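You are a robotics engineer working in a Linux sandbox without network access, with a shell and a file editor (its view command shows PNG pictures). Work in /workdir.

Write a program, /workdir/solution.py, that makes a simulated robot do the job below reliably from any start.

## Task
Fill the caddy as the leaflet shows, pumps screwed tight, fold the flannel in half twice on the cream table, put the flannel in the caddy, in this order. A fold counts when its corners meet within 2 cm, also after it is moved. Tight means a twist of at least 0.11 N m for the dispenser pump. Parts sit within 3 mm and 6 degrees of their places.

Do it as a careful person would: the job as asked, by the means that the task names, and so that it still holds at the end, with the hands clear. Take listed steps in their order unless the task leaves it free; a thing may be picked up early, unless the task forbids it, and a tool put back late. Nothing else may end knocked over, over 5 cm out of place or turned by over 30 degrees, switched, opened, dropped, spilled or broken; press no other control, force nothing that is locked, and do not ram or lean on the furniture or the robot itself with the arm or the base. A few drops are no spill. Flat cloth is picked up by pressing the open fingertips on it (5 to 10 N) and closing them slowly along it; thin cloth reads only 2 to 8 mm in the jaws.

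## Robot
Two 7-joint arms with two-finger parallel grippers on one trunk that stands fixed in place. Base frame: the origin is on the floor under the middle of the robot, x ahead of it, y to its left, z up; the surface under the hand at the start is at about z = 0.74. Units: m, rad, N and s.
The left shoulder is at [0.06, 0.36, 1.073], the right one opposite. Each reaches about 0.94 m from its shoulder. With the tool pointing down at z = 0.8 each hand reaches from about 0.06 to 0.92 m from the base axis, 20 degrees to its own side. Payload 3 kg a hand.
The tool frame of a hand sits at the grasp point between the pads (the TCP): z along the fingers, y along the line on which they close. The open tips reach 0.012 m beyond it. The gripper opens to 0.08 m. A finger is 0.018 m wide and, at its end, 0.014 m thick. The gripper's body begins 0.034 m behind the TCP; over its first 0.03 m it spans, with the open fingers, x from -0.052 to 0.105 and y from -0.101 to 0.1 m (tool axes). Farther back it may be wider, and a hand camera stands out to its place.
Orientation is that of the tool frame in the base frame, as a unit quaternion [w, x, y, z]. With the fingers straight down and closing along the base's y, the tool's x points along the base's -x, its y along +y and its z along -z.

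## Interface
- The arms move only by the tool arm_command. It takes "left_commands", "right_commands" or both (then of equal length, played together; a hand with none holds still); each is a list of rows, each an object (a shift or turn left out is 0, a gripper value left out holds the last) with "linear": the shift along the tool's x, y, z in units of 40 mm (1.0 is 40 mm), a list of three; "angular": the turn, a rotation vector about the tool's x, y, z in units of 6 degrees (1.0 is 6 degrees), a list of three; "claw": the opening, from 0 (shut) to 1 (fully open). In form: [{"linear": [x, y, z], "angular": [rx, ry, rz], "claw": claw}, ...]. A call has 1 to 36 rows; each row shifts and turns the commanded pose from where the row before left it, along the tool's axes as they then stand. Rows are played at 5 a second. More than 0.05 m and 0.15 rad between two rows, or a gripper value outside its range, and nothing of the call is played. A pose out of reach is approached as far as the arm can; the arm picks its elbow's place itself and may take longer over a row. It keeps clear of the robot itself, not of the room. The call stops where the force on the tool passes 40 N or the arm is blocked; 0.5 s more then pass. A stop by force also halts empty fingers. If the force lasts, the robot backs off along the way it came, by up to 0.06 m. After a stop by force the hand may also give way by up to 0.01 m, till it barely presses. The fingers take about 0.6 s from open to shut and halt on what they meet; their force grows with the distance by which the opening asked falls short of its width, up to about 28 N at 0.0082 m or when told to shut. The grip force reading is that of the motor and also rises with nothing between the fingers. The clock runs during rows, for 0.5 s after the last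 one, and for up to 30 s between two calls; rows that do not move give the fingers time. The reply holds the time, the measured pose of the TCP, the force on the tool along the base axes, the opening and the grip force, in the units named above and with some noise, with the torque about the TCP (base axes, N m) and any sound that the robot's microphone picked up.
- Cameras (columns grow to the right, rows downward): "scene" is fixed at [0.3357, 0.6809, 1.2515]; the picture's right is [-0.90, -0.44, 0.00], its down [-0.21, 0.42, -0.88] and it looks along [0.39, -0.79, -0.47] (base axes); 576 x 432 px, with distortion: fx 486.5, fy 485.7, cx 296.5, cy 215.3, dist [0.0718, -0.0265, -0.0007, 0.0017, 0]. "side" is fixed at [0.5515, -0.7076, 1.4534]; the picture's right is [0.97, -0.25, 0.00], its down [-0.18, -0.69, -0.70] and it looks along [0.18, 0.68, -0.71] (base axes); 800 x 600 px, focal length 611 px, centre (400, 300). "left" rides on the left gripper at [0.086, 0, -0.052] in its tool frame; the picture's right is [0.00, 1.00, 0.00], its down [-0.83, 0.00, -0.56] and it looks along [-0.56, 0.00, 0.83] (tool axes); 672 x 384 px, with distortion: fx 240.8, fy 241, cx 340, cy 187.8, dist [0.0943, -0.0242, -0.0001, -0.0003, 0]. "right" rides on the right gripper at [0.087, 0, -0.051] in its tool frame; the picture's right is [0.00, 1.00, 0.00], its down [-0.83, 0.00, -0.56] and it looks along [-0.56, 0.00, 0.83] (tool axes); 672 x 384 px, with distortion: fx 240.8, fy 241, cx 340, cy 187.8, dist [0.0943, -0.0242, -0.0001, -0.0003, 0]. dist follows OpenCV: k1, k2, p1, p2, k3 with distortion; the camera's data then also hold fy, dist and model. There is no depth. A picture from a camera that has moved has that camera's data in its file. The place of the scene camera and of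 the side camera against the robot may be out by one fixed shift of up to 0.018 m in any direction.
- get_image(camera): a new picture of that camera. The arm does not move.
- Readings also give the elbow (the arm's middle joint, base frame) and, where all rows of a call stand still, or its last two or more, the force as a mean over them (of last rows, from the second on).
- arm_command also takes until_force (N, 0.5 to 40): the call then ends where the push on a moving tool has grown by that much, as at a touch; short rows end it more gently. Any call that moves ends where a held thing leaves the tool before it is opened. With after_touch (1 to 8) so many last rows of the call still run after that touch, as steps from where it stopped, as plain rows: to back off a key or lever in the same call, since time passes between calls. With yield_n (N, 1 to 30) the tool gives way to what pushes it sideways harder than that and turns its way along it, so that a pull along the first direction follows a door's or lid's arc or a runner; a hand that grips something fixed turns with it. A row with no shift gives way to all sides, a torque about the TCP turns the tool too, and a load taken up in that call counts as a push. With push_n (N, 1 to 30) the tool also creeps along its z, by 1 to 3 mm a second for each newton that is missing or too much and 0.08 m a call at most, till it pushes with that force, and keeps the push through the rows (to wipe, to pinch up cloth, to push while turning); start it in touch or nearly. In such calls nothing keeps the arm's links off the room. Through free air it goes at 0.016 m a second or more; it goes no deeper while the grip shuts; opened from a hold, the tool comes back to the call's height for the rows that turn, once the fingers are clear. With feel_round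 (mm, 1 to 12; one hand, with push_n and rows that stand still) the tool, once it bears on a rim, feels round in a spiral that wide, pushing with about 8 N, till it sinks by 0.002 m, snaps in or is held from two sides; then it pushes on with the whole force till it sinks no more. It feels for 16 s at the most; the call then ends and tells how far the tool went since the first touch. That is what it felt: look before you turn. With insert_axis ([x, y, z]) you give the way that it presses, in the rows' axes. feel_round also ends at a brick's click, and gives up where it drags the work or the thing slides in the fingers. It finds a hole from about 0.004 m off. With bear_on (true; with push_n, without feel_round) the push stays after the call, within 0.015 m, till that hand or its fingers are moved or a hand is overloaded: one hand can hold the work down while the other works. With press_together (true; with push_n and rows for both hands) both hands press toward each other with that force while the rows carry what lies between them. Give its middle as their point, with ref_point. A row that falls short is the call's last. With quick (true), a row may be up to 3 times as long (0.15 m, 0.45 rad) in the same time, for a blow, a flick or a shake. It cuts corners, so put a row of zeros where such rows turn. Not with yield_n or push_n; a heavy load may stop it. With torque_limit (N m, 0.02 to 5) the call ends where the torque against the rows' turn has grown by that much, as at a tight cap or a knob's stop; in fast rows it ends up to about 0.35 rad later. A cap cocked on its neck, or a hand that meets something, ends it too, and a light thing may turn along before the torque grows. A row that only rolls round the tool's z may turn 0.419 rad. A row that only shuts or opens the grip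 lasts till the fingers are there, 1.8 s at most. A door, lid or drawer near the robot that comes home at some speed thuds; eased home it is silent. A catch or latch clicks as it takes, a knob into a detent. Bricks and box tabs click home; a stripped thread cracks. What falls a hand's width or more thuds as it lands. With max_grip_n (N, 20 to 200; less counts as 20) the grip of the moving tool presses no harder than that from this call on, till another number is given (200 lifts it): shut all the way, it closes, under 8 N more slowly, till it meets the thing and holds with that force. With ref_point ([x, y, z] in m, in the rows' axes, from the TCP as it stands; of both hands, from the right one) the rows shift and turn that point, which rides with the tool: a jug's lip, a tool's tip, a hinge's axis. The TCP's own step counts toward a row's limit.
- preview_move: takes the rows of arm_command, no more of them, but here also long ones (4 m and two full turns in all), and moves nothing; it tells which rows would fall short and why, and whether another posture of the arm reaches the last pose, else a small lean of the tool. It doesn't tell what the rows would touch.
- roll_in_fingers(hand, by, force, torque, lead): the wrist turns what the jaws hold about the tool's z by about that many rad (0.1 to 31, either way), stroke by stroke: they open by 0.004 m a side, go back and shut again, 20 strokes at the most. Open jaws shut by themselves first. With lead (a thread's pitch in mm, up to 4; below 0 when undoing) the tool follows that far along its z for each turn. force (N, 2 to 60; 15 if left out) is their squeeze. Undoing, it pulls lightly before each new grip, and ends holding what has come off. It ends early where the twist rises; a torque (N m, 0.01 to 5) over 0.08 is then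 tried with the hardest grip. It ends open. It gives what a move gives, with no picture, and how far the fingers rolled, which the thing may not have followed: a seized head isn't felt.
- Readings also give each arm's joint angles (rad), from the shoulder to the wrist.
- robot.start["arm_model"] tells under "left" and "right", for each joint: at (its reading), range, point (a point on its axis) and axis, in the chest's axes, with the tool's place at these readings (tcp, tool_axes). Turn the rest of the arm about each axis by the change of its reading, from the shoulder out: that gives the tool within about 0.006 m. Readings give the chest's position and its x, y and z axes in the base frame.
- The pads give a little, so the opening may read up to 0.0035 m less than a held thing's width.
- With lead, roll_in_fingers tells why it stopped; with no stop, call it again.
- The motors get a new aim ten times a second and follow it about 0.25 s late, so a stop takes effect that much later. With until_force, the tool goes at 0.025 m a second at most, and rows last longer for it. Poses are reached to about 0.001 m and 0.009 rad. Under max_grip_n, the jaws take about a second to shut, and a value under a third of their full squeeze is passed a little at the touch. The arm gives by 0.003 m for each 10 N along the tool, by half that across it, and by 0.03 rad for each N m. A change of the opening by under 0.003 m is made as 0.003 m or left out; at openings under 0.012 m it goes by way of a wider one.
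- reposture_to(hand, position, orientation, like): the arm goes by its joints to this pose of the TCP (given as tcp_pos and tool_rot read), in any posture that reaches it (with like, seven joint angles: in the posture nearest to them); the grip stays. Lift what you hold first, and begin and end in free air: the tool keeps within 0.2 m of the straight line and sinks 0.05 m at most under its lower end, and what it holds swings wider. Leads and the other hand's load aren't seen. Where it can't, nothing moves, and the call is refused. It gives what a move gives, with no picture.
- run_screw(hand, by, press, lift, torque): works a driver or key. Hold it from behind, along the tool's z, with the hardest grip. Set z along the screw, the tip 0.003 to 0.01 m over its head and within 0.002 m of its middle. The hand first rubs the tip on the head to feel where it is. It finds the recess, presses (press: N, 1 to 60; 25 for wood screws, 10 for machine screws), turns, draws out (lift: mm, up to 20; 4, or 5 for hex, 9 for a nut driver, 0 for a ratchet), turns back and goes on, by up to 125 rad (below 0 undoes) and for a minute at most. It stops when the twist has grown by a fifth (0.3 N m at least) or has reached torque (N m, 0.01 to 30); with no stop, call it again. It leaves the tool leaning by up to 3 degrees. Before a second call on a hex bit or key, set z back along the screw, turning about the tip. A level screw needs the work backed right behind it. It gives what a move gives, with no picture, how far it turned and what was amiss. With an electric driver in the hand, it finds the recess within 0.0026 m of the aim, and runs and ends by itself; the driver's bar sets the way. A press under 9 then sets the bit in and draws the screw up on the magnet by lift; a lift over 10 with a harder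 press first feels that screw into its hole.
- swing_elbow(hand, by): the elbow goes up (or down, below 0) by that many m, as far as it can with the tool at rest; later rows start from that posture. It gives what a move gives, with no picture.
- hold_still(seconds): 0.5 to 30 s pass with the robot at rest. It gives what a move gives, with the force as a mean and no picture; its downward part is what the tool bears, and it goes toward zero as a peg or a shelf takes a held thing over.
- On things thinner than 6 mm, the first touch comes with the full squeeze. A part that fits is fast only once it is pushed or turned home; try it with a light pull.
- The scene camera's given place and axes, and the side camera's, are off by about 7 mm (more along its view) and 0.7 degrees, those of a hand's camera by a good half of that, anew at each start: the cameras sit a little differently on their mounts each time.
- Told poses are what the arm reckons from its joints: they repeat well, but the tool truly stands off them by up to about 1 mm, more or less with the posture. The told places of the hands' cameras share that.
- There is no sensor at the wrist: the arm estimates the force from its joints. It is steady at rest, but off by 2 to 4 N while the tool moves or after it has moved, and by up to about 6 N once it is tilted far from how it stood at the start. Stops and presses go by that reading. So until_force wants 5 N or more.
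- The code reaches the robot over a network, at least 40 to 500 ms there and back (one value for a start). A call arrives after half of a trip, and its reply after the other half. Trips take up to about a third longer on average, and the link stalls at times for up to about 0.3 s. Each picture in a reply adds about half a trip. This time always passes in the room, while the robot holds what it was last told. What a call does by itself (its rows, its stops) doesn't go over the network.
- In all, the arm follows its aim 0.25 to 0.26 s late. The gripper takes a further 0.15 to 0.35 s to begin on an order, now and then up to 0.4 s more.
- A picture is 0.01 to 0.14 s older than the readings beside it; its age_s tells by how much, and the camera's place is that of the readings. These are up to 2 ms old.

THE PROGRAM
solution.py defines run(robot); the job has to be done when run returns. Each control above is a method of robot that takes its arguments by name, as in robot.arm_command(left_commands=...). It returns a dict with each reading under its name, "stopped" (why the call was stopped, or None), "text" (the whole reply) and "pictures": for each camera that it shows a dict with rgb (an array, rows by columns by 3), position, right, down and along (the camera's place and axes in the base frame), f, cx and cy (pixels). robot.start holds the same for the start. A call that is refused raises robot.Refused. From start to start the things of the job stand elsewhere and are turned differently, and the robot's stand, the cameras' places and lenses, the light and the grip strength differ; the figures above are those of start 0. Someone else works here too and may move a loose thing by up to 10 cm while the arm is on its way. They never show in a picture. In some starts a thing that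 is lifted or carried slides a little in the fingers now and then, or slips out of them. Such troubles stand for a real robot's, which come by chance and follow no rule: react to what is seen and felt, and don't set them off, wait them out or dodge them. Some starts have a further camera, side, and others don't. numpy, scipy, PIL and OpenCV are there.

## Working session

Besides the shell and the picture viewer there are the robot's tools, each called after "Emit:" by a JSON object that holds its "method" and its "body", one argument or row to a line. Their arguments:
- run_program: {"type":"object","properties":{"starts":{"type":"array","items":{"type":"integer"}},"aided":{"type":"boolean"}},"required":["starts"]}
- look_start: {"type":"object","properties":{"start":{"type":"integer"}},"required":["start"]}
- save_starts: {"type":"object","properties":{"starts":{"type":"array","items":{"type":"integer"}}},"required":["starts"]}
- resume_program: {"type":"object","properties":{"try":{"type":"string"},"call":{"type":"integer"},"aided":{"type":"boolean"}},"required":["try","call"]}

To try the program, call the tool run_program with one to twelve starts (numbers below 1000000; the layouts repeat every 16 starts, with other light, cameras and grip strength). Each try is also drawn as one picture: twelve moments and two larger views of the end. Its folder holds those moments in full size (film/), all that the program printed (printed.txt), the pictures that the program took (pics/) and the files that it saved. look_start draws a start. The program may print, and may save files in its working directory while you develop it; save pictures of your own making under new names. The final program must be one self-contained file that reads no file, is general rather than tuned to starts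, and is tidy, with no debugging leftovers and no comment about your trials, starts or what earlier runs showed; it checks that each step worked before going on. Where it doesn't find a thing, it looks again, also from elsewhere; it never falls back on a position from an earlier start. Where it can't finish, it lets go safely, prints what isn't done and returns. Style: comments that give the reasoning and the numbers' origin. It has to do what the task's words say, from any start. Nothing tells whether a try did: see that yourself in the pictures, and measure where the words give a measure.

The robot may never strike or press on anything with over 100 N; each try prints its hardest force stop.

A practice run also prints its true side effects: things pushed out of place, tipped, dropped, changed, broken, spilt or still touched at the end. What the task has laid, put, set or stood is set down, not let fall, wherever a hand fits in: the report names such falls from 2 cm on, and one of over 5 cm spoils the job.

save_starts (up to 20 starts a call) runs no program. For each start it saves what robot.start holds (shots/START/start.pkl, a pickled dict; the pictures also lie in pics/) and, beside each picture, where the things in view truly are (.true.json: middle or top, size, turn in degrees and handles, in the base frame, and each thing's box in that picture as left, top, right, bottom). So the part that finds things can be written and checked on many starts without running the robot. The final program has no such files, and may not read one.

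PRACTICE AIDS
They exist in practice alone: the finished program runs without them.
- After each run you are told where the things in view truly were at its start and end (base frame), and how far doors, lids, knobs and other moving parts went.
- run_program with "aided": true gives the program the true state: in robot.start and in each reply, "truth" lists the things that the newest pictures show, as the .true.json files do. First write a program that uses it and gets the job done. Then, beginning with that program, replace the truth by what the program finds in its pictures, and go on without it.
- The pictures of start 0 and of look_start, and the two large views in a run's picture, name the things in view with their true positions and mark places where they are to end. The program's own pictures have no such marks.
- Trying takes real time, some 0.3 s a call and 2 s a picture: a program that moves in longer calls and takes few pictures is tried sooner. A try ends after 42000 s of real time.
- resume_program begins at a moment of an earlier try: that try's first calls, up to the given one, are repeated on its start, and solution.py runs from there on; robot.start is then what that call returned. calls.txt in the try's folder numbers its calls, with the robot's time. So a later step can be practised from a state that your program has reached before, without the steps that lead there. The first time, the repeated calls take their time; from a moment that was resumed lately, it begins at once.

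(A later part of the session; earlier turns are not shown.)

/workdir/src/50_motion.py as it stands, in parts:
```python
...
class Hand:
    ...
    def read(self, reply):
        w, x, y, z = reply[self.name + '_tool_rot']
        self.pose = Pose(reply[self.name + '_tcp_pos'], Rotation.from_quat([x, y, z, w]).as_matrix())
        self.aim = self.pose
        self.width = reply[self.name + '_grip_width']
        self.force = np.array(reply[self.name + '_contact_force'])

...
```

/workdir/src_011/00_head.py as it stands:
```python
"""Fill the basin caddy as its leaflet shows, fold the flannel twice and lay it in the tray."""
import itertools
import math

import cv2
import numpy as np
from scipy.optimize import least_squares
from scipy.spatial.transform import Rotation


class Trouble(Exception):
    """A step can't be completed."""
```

View /workdir/runs/007_start9/film.png

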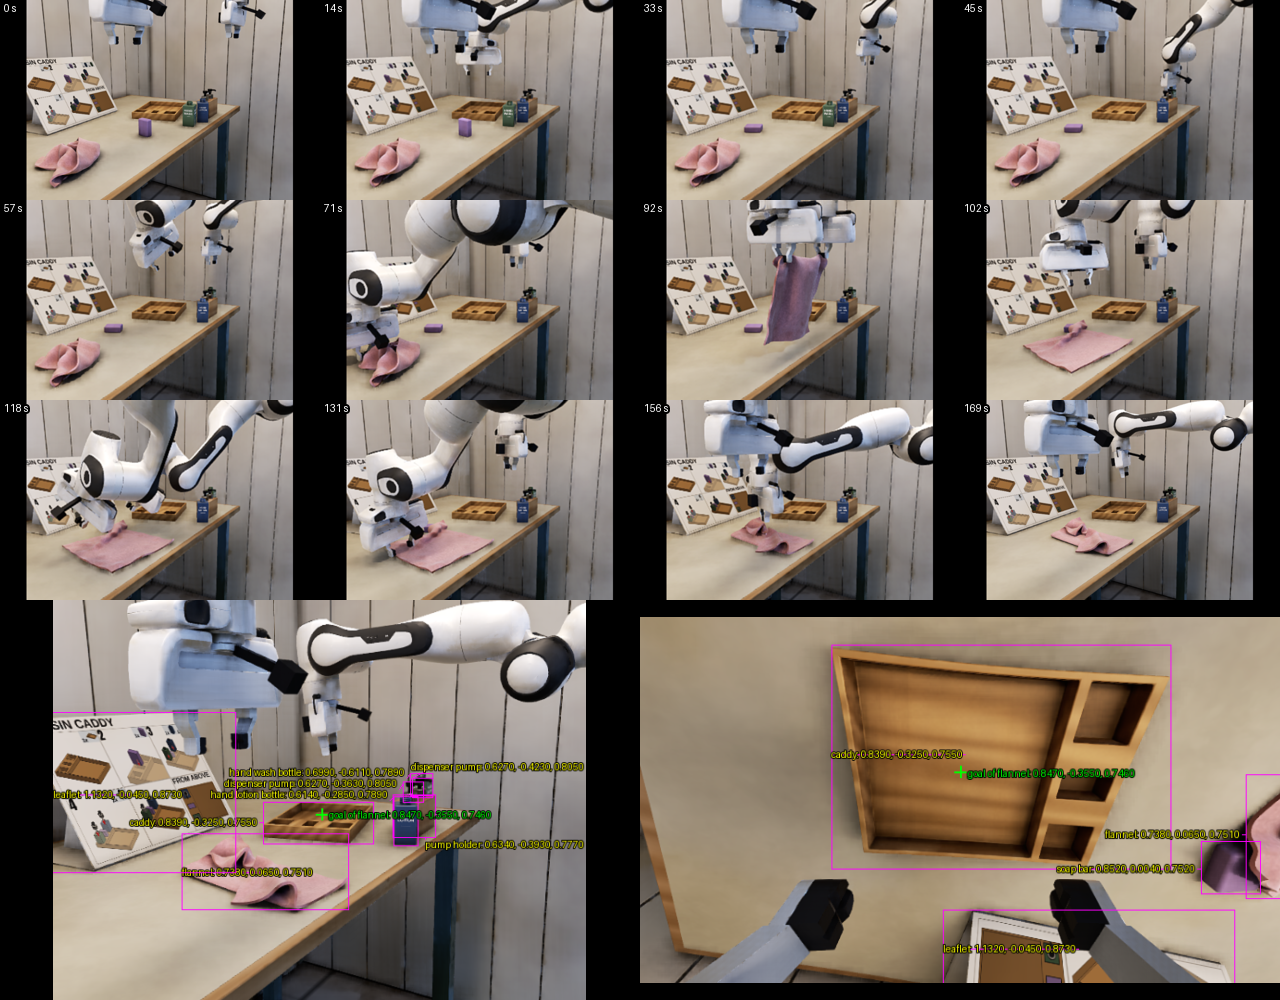

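```bash
cd /workdir && for d in $(ls -d runs/011_start* | sort -t t -k3 -n); do echo -n "$(basename $d) "; head -1 $d/log.txt | python3 -c "
import sys,ast
s=sys.stdin.read(); k,T=s.split(' ',1); T=ast.literal_eval(T); print(k,{a:T[a] for a in ('anchor','taut','d2','mode','op3','d3','cap','z3')},end=' ')"; tr '\n' ' ' < $d/printed.txt; echo; done | cut -c1-220; grep -v "shot" runs/011_start4/log.txt | cut -c1-210 | sed -n 2,70p
```

```text
011_start0 0 {'anchor': 0.5, 'taut': 0.003, 'd2': 0.045, 'mode': 'right', 'op3': 0.078, 'd3': 0.05, 'cap': 9, 'z3': 0.774} 0 [11, 14] 17 24 1423 159.6 
011_start4 1 {'anchor': 1, 'taut': 0.003, 'd2': 0.045, 'mode': 'near', 'op3': 0.078, 'd3': 0.03, 'cap': 9, 'z3': 0.79} 0 [14, 15] 15 15 1301 155.2 
011_start5 2 {'anchor': 0.5, 'taut': 0.003, 'd2': 0.06, 'mode': 'near', 'op3': 0.078, 'd3': 0.05, 'cap': 9, 'z3': 0.774} 0 [7, 8] 16 15 1558 185.6 
011_start16 3 {'anchor': 1, 'taut': 0.003, 'd2': 0.06, 'mode': 'right', 'op3': 0.078, 'd3': 0.05, 'cap': 13, 'z3': 0.79} 0 [11, 12] 15 22 1511 194.8 
011_start20 4 {'anchor': 0.5, 'taut': 0.003, 'd2': 0.045, 'mode': 'near', 'op3': 0.078, 'd3': 0.03, 'cap': 13, 'z3': 0.774} 0 [12, 14] 16 28 1583 187.5 
011_start21 5 {'anchor': 1, 'taut': 0.003, 'd2': 0.045, 'mode': 'near', 'op3': 0.078, 'd3': 0.05, 'cap': 13, 'z3': 0.79} 0 [10, 12] 16 22 1369 168.2 
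011_start32 6 {'anchor': 0.5, 'taut': 0.0015, 'd2': 0.06, 'mode': 'right', 'op3': 0.07, 'd3': 0.05, 'cap': 9, 'z3': 0.774} 0 [12, 14] 16 31 1560 190.6 
011_start36 7 {'anchor': 1, 'taut': 0.0015, 'd2': 0.06, 'mode': 'near', 'op3': 0.07, 'd3': 0.03, 'cap': 9, 'z3': 0.79} 0 [9, 11] 16 18 1421 171.6 
011_start37 8 {'anchor': 0.5, 'taut': 0.0015, 'd2': 0.045, 'mode': 'near', 'op3': 0.07, 'd3': 0.05, 'cap': 9, 'z3': 0.774} 0 [13, 13] 19 21 1395 163.5 
011_start48 9 {'anchor': 1, 'taut': 0.0015, 'd2': 0.045, 'mode': 'right', 'op3': 0.07, 'd3': 0.05, 'cap': 13, 'z3': 0.79} 0 [9, 11] 13 171 1503 183.2 
011_start52 10 {'anchor': 0.5, 'taut': 0.0015, 'd2': 0.06, 'mode': 'near', 'op3': 0.07, 'd3': 0.03, 'cap': 13, 'z3': 0.774} 0 [11, 14] 14 15 1306 153.5 
011_start53 11 {'anchor': 1, 'taut': 0.0015, 'd2': 0.06, 'mode': 'near', 'op3': 0.07, 'd3': 0.05, 'cap': 13, 'z3': 0.79} 0 [10, 12] 16 18 1669 215.8 
cal [ 0.8507 -0.3302  0.74  ] -92.47276470995955 0.9449954914337241 [ 0.0035 -0.0001 -0.0024 -0.0017  0.0042  0.0012]
cal 0.9050632911392406 [-0.0008 -0.003   0.001  -0.0033  0.0101  0.0037]
heap cloth [[0.864, 0.296, 0.744], [0.808, 0.173, 0.743], [0.818, 0.22, 0.769], [0.692, 0.39, 0.743]] open 0.31 top 0.798 #17 t=25.7
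tip [0.6935 0.3892] 62.64921361072983 -55.45781283358193 -50.974326600915376
bring w 0.0077
brought cloth [[0.619, 0.27, 0.743], [0.791, 0.278, 0.743], [0.748, 0.211, 0.772], [0.655, 0.017, 0.743]] open 0.46 top 0.785 #24 t=48.3
hem (0.0263538010485556, array([0.6202, 0.2684]), array([ 0.6646, -0.0006]))
a0 cloth [[0.619, 0.27, 0.743], [0.791, 0.278, 0.743], [0.748, 0.211, 0.772], [0.655, 0.017, 0.743]] open 0.46 top 0.785 #27 t=51.4
corners [0.6182 0.27  ] [0.6463 0.0136] 0.0005558032915757489 0.00840782253439442
pinch 1 0.05 1 0.0035 F [(4.1, 0.1), (6.1, 0.2)] [5.1, 4.7] w [0.0066, 0.0067] [0.0064, 0.0066]
hang cloth [[0.51, 0.27, 0.982], [0.542, 0.243, 0.717], [0.588, 0.005, 0.762], [0.52, 0.002, 0.962]] open 0.13 top 0.99 #36 t=65.0
laid cloth [[0.825, 0.269, 0.791], [0.614, 0.246, 0.743], [0.659, -0.03, 0.743], [0.846, 0.006, 0.772]] open 0.78 top 0.806 #37 t=68.9
spread0 cloth [[0.891, 0.272, 0.745], [0.614, 0.246, 0.743], [0.657, -0.029, 0.743], [0.925, 0.006, 0.75]] open 1.0 top 0.75 #40 t=75.4
near [0.6148 0.2452] [ 0.658  -0.0289] 0.0006785322861429785 0.0018120385446236357 0.2774018985278049 0.07466496743906043
b cloth [[0.891, 0.272, 0.745], [0.614, 0.246, 0.743], [0.657, -0.029, 0.743], [0.925, 0.006, 0.75]] open 1.0 top 0.75 #43 t=78.5
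corners [0.6126 0.2446] [ 0.6565 -0.0289] 0.0010418288818097082 0.0005433516832184337
pinch 1 0.05 1 0.0035 F [(5.7, 0.4), (6.5, 0.1)] [5.3, 4.3] w [0.0067, 0.0062] [0.0062, 0.0046]
hang2 cloth [[0.509, 0.271, 0.713], [0.517, 0.273, 0.96], [0.517, -0.005, 0.96], [0.532, -0.005, 0.715]] open 0.09 top 0.974 #55 t=92.0
half cloth [[0.615, 0.272, 0.743], [0.714, 0.274, 0.79], [0.713, -0.004, 0.791], [0.611, -0.003, 0.743]] open 0.62 top 0.805 #58 t=96.5
meas [(array([0.6079, 0.2685]), np.float64(0.16719003244720532)), (array([ 0.6074, -0.0015]), np.float64(0.17105069847152432))] tcp [0.7152 0.2505 0.8002] [0.7149 0.0186 0.8003]
near cloth [[0.615, 0.273, 0.743], [0.665, 0.263, 0.768], [0.664, -0.016, 0.769], [0.611, -0.003, 0.743]] open 0.53 top 0.783 #61 t=98.4
meas [(array([0.6115, 0.269 ]), np.float64(0.13633570231668668)), (array([ 0.6084, -0.0011]), np.float64(0.14410615634499901))] tcp [0.6667 0.2396 0.778 ] [0.6661 0.0068 0.7784]
placed cloth [[0.615, 0.273, 0.743], [0.651, 0.263, 0.765], [0.647, -0.016, 0.766], [0.609, -0.003, 0.743]] open 0.52 top 0.78 #64 t=99.8
meas [(array([0.6134, 0.2708]), np.float64(0.12955820791442785)), (array([ 0.6091, -0.0053]), np.float64(0.1384844688814899))] tcp [0.6522 0.2404 0.7756] [0.6494 0.0069 0.775 ]
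opened cloth [[0.616, 0.273, 0.743], [0.613, 0.259, 0.75], [0.616, -0.016, 0.747], [0.609, -0.003, 0.743]] open 0.53 top 0.771 #65 t=101.8
fold1 cloth [[0.616, 0.273, 0.743], [0.613, 0.259, 0.75], [0.616, -0.016, 0.747], [0.609, -0.003, 0.743]] open 0.53 top 0.771 #67 t=105.8
end [0.6152 0.2717] [0.6602 0.272 ]
pinch 2 0.058 1 0.0065 F [(8.1, 0.3)] [6.7] w [0.0082] [0.0074]
lift2 cloth [[0.624, 0.247, 0.763], [0.616, 0.245, 0.794], [0.615, -0.007, 0.747], [0.607, 0.005, 0.743]] open 0.47 top 0.798 #77 t=115.4
arc2 cloth [[0.625, 0.069, 0.786], [0.616, 0.055, 0.818], [0.615, -0.007, 0.747], [0.607, 0.005, 0.743]] open 0.28 top 0.821 #79 t=118.9
meas [0.6082 0.0022] 0.13728502720137759 [0.661  0.0501 0.7983]
placed2 cloth [[0.617, 0.064, 0.774], [0.608, 0.043, 0.801], [0.614, -0.008, 0.746], [0.606, 0.005, 0.743]] open 0.28 top 0.81 #81 t=120.2
meas [0.6073 0.0027] 0.1379583477300859 [0.6539 0.0458 0.7852]
opened2 cloth [[0.61, 0.004, 0.767], [0.61, -0.009, 0.756], [0.613, -0.009, 0.748], [0.606, 0.004, 0.743]] open 0.28 top 0.787 #82 t=122.1
fold2 cloth [[0.61, 0.004, 0.767], [0.61, -0.009, 0.756], [0.613, -0.009, 0.748], [0.606, 0.004, 0.743]] open 0.28 top 0.787 #86 t=125.6
edge [ 0.6106 -0.0096] [0.6085 0.0204]
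pinch 4 0.078 1 0.012 F [(13.3, 0.1)] [20.3] w [0.0158] [0.015]
lift3 cloth [[0.654, 0.0, 0.806], [0.649, -0.003, 0.78], [0.654, -0.006, 0.773], [0.661, 0.005, 0.764]] open 0.2 top 0.811 #96 t=136.4
lay -2.305818298826736 [ 0.845  -0.4048]
hang3 cloth [[0.713, 0.001, 0.983], [0.705, -0.005, 0.959], [0.709, -0.007, 0.949], [0.714, 0.004, 0.94]] open 0.13 top 0.983 #97 t=139.3
w 0.0149
carried cloth [[0.91, -0.424, 0.921], [0.916, -0.432, 0.898], [0.926, -0.435, 0.89], [0.935, -0.423, 0.886]] open 0.15 top 0.926 #99 t=144.3
w 0.0146
laid3 cloth [[0.835, -0.424, 0.822], [0.829, -0.429, 0.798], [0.833, -0.432, 0.785], [0.84, -0.421, 0.777]] open 0.2 top 0.824 #100 t=147.6
w 0.0142 [ 0.1 -0.2  0.8] [ 0.8453 -0.4058  0.7902]
tilt 0
opened3 cloth [[0.786, -0.414, 0.781], [0.784, -0.43, 0.775], [0.78, -0.429, 0.753], [0.783, -0.418, 0.749]] open 0.27 top 0.788 #102 t=150.7
F [-0.3  0.5 -0.6]
end cloth [[0.785, -0.416, 0.77], [0.782, -0.431, 0.761], [0.78, -0.43, 0.753], [0.782, -0.418, 0.749]] open 0.27 top 0.788 #106 t=155.2
```

```bash
cd /workdir && ls -la . src dev && wc -l src/*.py dev/*.py && cat src/00_head.py src/10_geometry.py src/20_things.py
```

```text
.:
total 120
drwxr-xr-x 11 agent agent  4096 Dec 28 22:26 .
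drwxr-xr-x 22 root  root   4096 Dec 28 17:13 ..
drwxr-xr-x  2 agent agent  4096 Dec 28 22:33 __pycache__
drwxr-xr-x  2 agent agent  4096 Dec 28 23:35 dev
drwxr-xr-x  2 agent agent  4096 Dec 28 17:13 pics
-rwxr-xr-x  1 agent agent    79 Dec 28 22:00 py
drwxr-xr-x 89 agent agent  4096 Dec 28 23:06 runs
drwxr-xr-x 18 agent agent  4096 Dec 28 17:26 shots
-rw-r--r--  1 agent agent 71612 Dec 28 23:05 solution.py
drwxr-xr-x  2 agent agent  4096 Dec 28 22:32 src
drwxr-xr-x  2 agent agent  4096 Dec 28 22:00 src_011
drwxr-xr-x  3 agent agent  4096 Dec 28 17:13 start0
drwxr-xr-x  2 agent agent  4096 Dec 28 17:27 v

dev:
total 156
drwxr-xr-x  2 agent agent  4096 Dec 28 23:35 .
drwxr-xr-x 11 agent agent  4096 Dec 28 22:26 ..
-rw-r--r--  1 agent agent  1551 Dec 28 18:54 cal.py
-rw-r--r--  1 agent agent  1075 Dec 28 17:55 cam.py
-rw-r--r--  1 agent agent   742 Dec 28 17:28 e1.py
-rw-r--r--  1 agent agent 11854 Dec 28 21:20 e10.py
-rw-r--r--  1 agent agent   783 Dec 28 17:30 e2.py
-rw-r--r--  1 agent agent  1438 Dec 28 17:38 e3.py
-rw-r--r--  1 agent agent  2584 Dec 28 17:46 e4.py
-rw-r--r--  1 agent agent  6463 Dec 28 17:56 e5.py
-rw-r--r--  1 agent agent  9726 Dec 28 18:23 e6.py
-rw-r--r--  1 agent agent  9239 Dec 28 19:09 e7.py
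-rw-r--r--  1 agent agent 11652 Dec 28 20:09 e8.py
-rw-r--r--  1 agent agent 12017 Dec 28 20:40 e9.py
-rw-r--r--  1 agent agent  2171 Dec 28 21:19 fake.py
-rw-r--r--  1 agent agent  6263 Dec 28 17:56 lib0.py
-rw-r--r--  1 agent agent   950 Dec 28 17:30 mont.py
-rw-r--r--  1 agent agent  2125 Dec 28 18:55 mounts.pkl
-rw-r--r--  1 agent agent  1939 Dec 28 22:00 off.py
-rw-r--r--  1 agent agent  1373 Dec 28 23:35 pumpfit.py
-rw-r--r--  1 agent agent  3422 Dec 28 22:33 r1.py
-rw-r--r--  1 agent agent   610 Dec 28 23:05 r2.py
-rw-r--r--  1 agent agent  4436 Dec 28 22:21 sim.py
-rw-r--r--  1 agent agent  2470 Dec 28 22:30 spy.py
-rw-r--r--  1 agent agent   837 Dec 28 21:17 tab.py
-rw-r--r--  1 agent agent  1162 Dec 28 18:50 tops.py

src:
total 96
drwxr-xr-x  2 agent agent  4096 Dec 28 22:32 .
drwxr-xr-x 11 agent agent  4096 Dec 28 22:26 ..
-rw-r--r--  1 agent agent   345 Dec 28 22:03 00_head.py
-rw-r--r--  1 agent agent  2871 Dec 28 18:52 10_geometry.py
-rw-r--r--  1 agent agent  7790 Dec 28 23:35 20_things.py
-rw-r--r--  1 agent agent  7520 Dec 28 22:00 30_pictures.py
-rw-r--r--  1 agent agent  8936 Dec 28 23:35 40_fitting.py
-rw-r--r--  1 agent agent  5579 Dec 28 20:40 45_outline.py
-rw-r--r--  1 agent agent  8523 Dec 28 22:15 50_motion.py
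-rw-r--r--  1 agent agent  6507 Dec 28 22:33 60_scene.py
-rw-r--r--  1 agent agent  7871 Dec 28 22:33 65_planning.py
-rw-r--r--  1 agent agent 12850 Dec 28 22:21 70_filling.py
    16 src/00_head.py
   106 src/10_geometry.py
   147 src/20_things.py
   143 src/30_pictures.py
   169 src/40_fitting.py
    97 src/45_outline.py
   174 src/50_motion.py
   126 src/60_scene.py
   141 src/65_planning.py
   265 src/70_filling.py
    25 dev/cal.py
    19 dev/cam.py
    13 dev/e1.py
   161 dev/e10.py
    16 dev/e2.py
    22 dev/e3.py
    39 dev/e4.py
    99 dev/e5.py
   132 dev/e6.py
   124 dev/e7.py
   147 dev/e8.py
   159 dev/e9.py
    33 dev/fake.py
   123 dev/lib0.py
    17 dev/mont.py
    29 dev/off.py
    16 dev/pumpfit.py
    50 dev/r1.py
     9 dev/r2.py
    70 dev/sim.py
    41 dev/spy.py
    11 dev/tab.py
    22 dev/tops.py
  2761 total
"""Fill the basin caddy as its leaflet shows, fold the flannel twice and lay it in the tray."""
import collections
import functools
import itertools
import math

import cv2
import numpy as np
from scipy.optimize import least_squares
from scipy.spatial.transform import Rotation


class Trouble(Exception):
    """A step can't be completed."""


# ---------------------------------------------------------------------------------------------
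# Geometry. Lengths are in m; headings, yaws and leans are in degrees.
# ---------------------------------------------------------------------------------------------
TABLE = 0.74
UP = np.array([0.0, 0.0, 1.0])


def unit(v):
    return np.asarray(v, float) / np.linalg.norm(v)


def heading(v):
    return math.degrees(math.atan2(v[1], v[0]))


def towards(angle):
    return np.array([math.cos(math.radians(angle)), math.sin(math.radians(angle))])


def wrap(angle, period=360.0):
    return (angle + period / 2) % period - period / 2


def at(xy, z):
    return np.array([xy[0], xy[1], z])


def dist(a, b):
    return float(np.linalg.norm(np.subtract(a, b)))


def rotation(vector):
    return Rotation.from_rotvec(vector).as_matrix()


def rotvec(matrix):
    return Rotation.from_matrix(matrix).as_rotvec()


def yawed(angle):
    (c, s) = towards(angle)
    return np.array([[c, -s, 0.0], [s, c, 0.0], [0.0, 0.0, 1.0]])


def tipped(lean, toward):
    """The turn that swings a thing's lower end by `lean` toward the heading `toward`."""
    return rotation(at(towards(toward - 90), 0.0) * math.radians(lean))


def tool(yaw=0.0, lean=0.0, toward=None):
    """Fingers down, the hand's camera looking along `yaw`; then the fingers lean `toward`."""
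    return tipped(lean, yaw if toward is None else toward) @ yawed(yaw) @ np.diag([-1.0, 1.0, -1.0])


def box_corners(low, high):
    return np.array(list(itertools.product(*zip(low, high))), float)


class Pose:
    """A place and an orientation."""

    def __init__(self, p, R):
        self.p, self.R = np.array(p, float), np.array(R, float)

    @classmethod
    def standing(cls, x, y, yaw, z=TABLE):
        return cls([x, y, z], yawed(yaw))

    def __matmul__(self, other):
        return Pose(self.points(other.p), self.R @ other.R)

    def points(self, local):
        return np.asarray(local, float) @ self.R.T + self.p

    def local(self, points):
        return (np.asarray(points, float) - self.p) @ self.R

    def inverse(self):
        return Pose(-self.p @ self.R, self.R.T)

    def shifted(self, by):
        return Pose(self.p + by, self.R)

    def raised_to(self, z):
        return Pose(at(self.p, z), self.R)

    def nudged(self, step):
        """Shifted by step[:3] and turned by step[3:] (rad), both along its own axes."""
        return self @ Pose(step[:3], rotation(step[3:]))

    def between(self, other, share):
        return Pose(self.p + (other.p - self.p) * share,
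                    self.R @ rotation(rotvec(self.R.T @ other.R) * share))

    def angle_to(self, other):
        return math.degrees(np.linalg.norm(rotvec(self.R.T @ other.R)))

    @property
    def xy(self):
        return self.p[:2]

    @property
    def yaw(self):
        return heading(self.R[:, 0])


# ---------------------------------------------------------------------------------------------
# The things, as measured. Each has its origin in the middle of its underside, z up.
# ---------------------------------------------------------------------------------------------
# Mixes of red, green and blue in which a thing is darker than what lies round it. Wood has 0.55 as
# much blue as red in light and in shade, so NOT_WOOD is zero all over it. The other three are about
# zero on all that is grey, so that shadows, gloss and lettering make no edges.
GREY, ANY_CHANGE, NOT_WOOD = np.ones(3) / 3, np.zeros(3), np.array([-0.55, 0.0, 1.0])
NOT_PURPLE, NOT_BLUE, NOT_GREEN = np.array([[-0.8, 2.0, -1.2], [1.0, 0.0, -0.9], [2.0, -2.2, 0.3]])


def rectangle(length, width, x=0.0, y=0.0):
    return np.array([[1, -1], [1, 1], [-1, 1], [-1, -1]]) * [length / 2, width / 2] + [x, y]


def circle(diameter):
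    """Twenty corners; 1.008 sets the sides as far inside the circle as the corners are outside."""
    return np.array([towards(a) for a in range(0, 360, 18)]) * diameter / 2 * 1.008


def shell(low, high, pitch=0.011):
    """Points all over the surface of a box."""
    steps = [np.linspace(a, b, 1 + math.ceil((b - a) / pitch)) for a, b in zip(low, high)]
    grid = np.stack(np.meshgrid(*steps), -1).reshape(-1, 3)
    return grid[((grid == low) | (grid == high)).any(1)]


class Prism:
    """An upright convex piece. Its edges are looked for in the colour mix `dark_in`, if any."""

    def __init__(self, polygon, bottom, top, dark_in=None, rounding=0.0):
        self.dark_in, self.rounding = dark_in, rounding
        self.corners = np.array([at(p, z) for z in (bottom, top) for p in polygon])
        self.low, self.high = self.corners.min(0), self.corners.max(0)
        sides = [at(unit([d[1], -d[0]]), 0.0) for d in np.roll(polygon, -1, axis=0) - polygon]
        self.normals = np.array(sides + [UP, -UP])
        self.offsets = (self.corners @ self.normals.T).max(0)
        self.edges = []
        for k, side in enumerate(sides):
            after = (k + 1) % len(sides)
            inward = -rounding * (side + sides[k - 1]), -rounding * (side + sides[after])
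            low = [at(polygon[i], bottom + rounding) + d for i, d in zip((k, after), inward)]
            high = [at(polygon[i], top - rounding) + d for i, d in zip((k, after), inward)]
            self.edges += [(*low, side, -UP), (*high, side, UP), (low[0], high[0], side, sides[k - 1])]

    def contour(self, eye):
        """Its edges that stand against the background as seen from `eye`: (from, to, outward, mix)."""
        found = []
        for a, b, one, other in self.edges if self.dark_in is not None else ():
            sight = eye - (a + b) / 2
            if (one @ sight > 0) != (other @ sight > 0):
                out = unit(np.cross(b - a, sight))
                out *= np.sign(out @ (one + other))
                found.append((a + out * self.rounding, b + out * self.rounding, out, self.dark_in))
        return found

    def gap(self, points):
        """How near these points come to it, at the least."""
        return (points @ self.normals.T - self.offsets).max(1).min()

    def hides(self, points, eye, margin):
        """Which of the sight lines from these points to `eye` pass within `margin` of it."""
        slopes = (eye - points) @ self.normals.T + 1e-12
        shares = (self.offsets + margin - points @ self.normals.T) / slopes
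        return np.where(slopes < 0, shares, 0.0).max(1) < np.where(slopes > 0, shares, 1.0).min(1)


class Body:
    """A shape: `prisms` as seen (the first has its colour), `openings` in its top, `solids` as felt.

    It is the same again after a turn by `symmetry` about its z, and is gripped at one of the
    heights `grips` on that axis.
    """

    def __init__(self, name, colour, prisms, symmetry=360.0, grips=(), openings=(), solids=None):
        self.name, self.colour, self.symmetry, self.grips = name, colour, symmetry, grips
        self.prisms, self.openings, self.solids = prisms, openings, solids or prisms
        self.corners = np.vstack([prism.corners for prism in prisms])
        self.size = prisms[0].high - prisms[0].low
        self.middle = prisms[0].corners.mean(0)
        self.skin = np.vstack([shell(prism.low, prism.high) for prism in prisms])
        coloured = [prism for prism in prisms if prism.dark_in is prisms[0].dark_in]
        self.coloured = np.vstack([prism.corners for prism in coloured])
        shares = np.array(list(itertools.product(np.linspace(0.2, 0.8, 4), repeat=3)))
        self.core = np.vstack([prism.low + (prism.high - prism.low) * shares for prism in coloured])

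    def rims(self):
        """The edges of the openings: going outward from the top face, it gets darker."""
        top = self.corners[:, 2].max()
        for polygon in self.openings:
            for a, b in zip(polygon, np.roll(polygon, -1, axis=0)):
                yield at(a, top), at(b, top), at(unit([a[1] - b[1], b[0] - a[0]]), 0.0), -GREY


# The caddy's x runs from the pockets to the tray; -y is its front, with the hand wash's pocket.
POCKET_X, POCKET_Y, TRAY_X = -0.0966, 0.0677, 0.031
FLOOR, RIM = 0.006, 0.030
WALLS = [rectangle(0.26, 0.006, 0.0, -0.095), rectangle(0.26, 0.006, 0.0, 0.095),
         rectangle(0.006, 0.196, 0.127), rectangle(0.009, 0.196, -0.1255), rectangle(0.0104, 0.196, -0.0672),
         rectangle(0.0485, 0.0304, POCKET_X, -0.0283), rectangle(0.0485, 0.0304, POCKET_X, 0.0283)]
CADDY = Body('caddy', 'wood', [Prism(rectangle(0.26, 0.196), 0.0, RIM, NOT_WOOD)],
             openings=[rectangle(0.186, 0.184, TRAY_X), rectangle(0.0485, 0.0262, POCKET_X),
                       rectangle(0.0485, 0.0485, POCKET_X, POCKET_Y),
                       rectangle(0.0485, 0.0485, POCKET_X, -POCKET_Y)],
             solids=[Prism(rectangle(0.26, 0.196), 0.0, FLOOR)] + [Prism(wall, 0.0, RIM) for wall in WALLS])
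SOAP = Body('soap', 'purple', [Prism(rectangle(0.046, 0.024), 0.0, 0.062, NOT_PURPLE, 0.004)], 180.0,
            (0.046, 0.053, 0.016))
NECK_TOP = 0.098
LOTION, WASH = (
    Body(name, colour, [Prism(rectangle(0.046, 0.046), 0.0, 0.084, mix, 0.003), Prism(circle(0.024), 0.084, NECK_TOP)],
         90.0, (0.072, 0.078), [circle(0.017)])
    for name, colour, mix in (('hand lotion', 'blue', NOT_BLUE), ('hand wash', 'green', NOT_GREEN)))
HOLDER = Body('pump holder', 'wood', [Prism(rectangle(0.11, 0.06), 0.0, 0.075, NOT_WOOD)], 180.0)
HOLDER_HOLES = (-0.03, 0.03)
# A pump's origin is the underside of its collar; the spout points along -y. Its prisms are the
# head, the spout, its nozzle, the stem, the chrome collar and the dip tube.
COLLAR, TUBE = 0.031, 0.062
PUMP = Body('pump', 'black', [
    Prism(circle(0.0195), 0.031, 0.0425, GREY, 0.0005),
    Prism(rectangle(0.0058, 0.025, 0.0, -0.0125), 0.0345, 0.0402, GREY, 0.0025),
    Prism(rectangle(0.005, 0.007, 0.0, -0.0255), 0.0325, 0.0385, GREY, 0.002),
    Prism(circle(0.008), 0.018, 0.031, GREY), Prism(circle(COLLAR), 0.0, 0.018, ANY_CHANGE),
    Prism(circle(0.0055), -TUBE, 0.0, ANY_CHANGE)], grips=(0.015,))


class Thing:
    """A body and where it is; its pose is None while that isn't known."""

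    def __init__(self, body, pose=None):
        self.body, self.pose = body, pose

    @property
    def middle(self):
        return self.pose.points(self.body.middle)

    @property
    def upright(self):
        return self.pose.R[2, 2] > 0.98

    def gap(self, points):
        local = self.pose.local(points)
        return min(solid.gap(local) for solid in self.body.solids)

    def hides(self, points, eye, margin=0.0015):
        local, eye = self.pose.local(points), self.pose.local(eye)
        return np.any([solid.hides(local, eye, margin) for solid in self.body.solids], axis=0)
```

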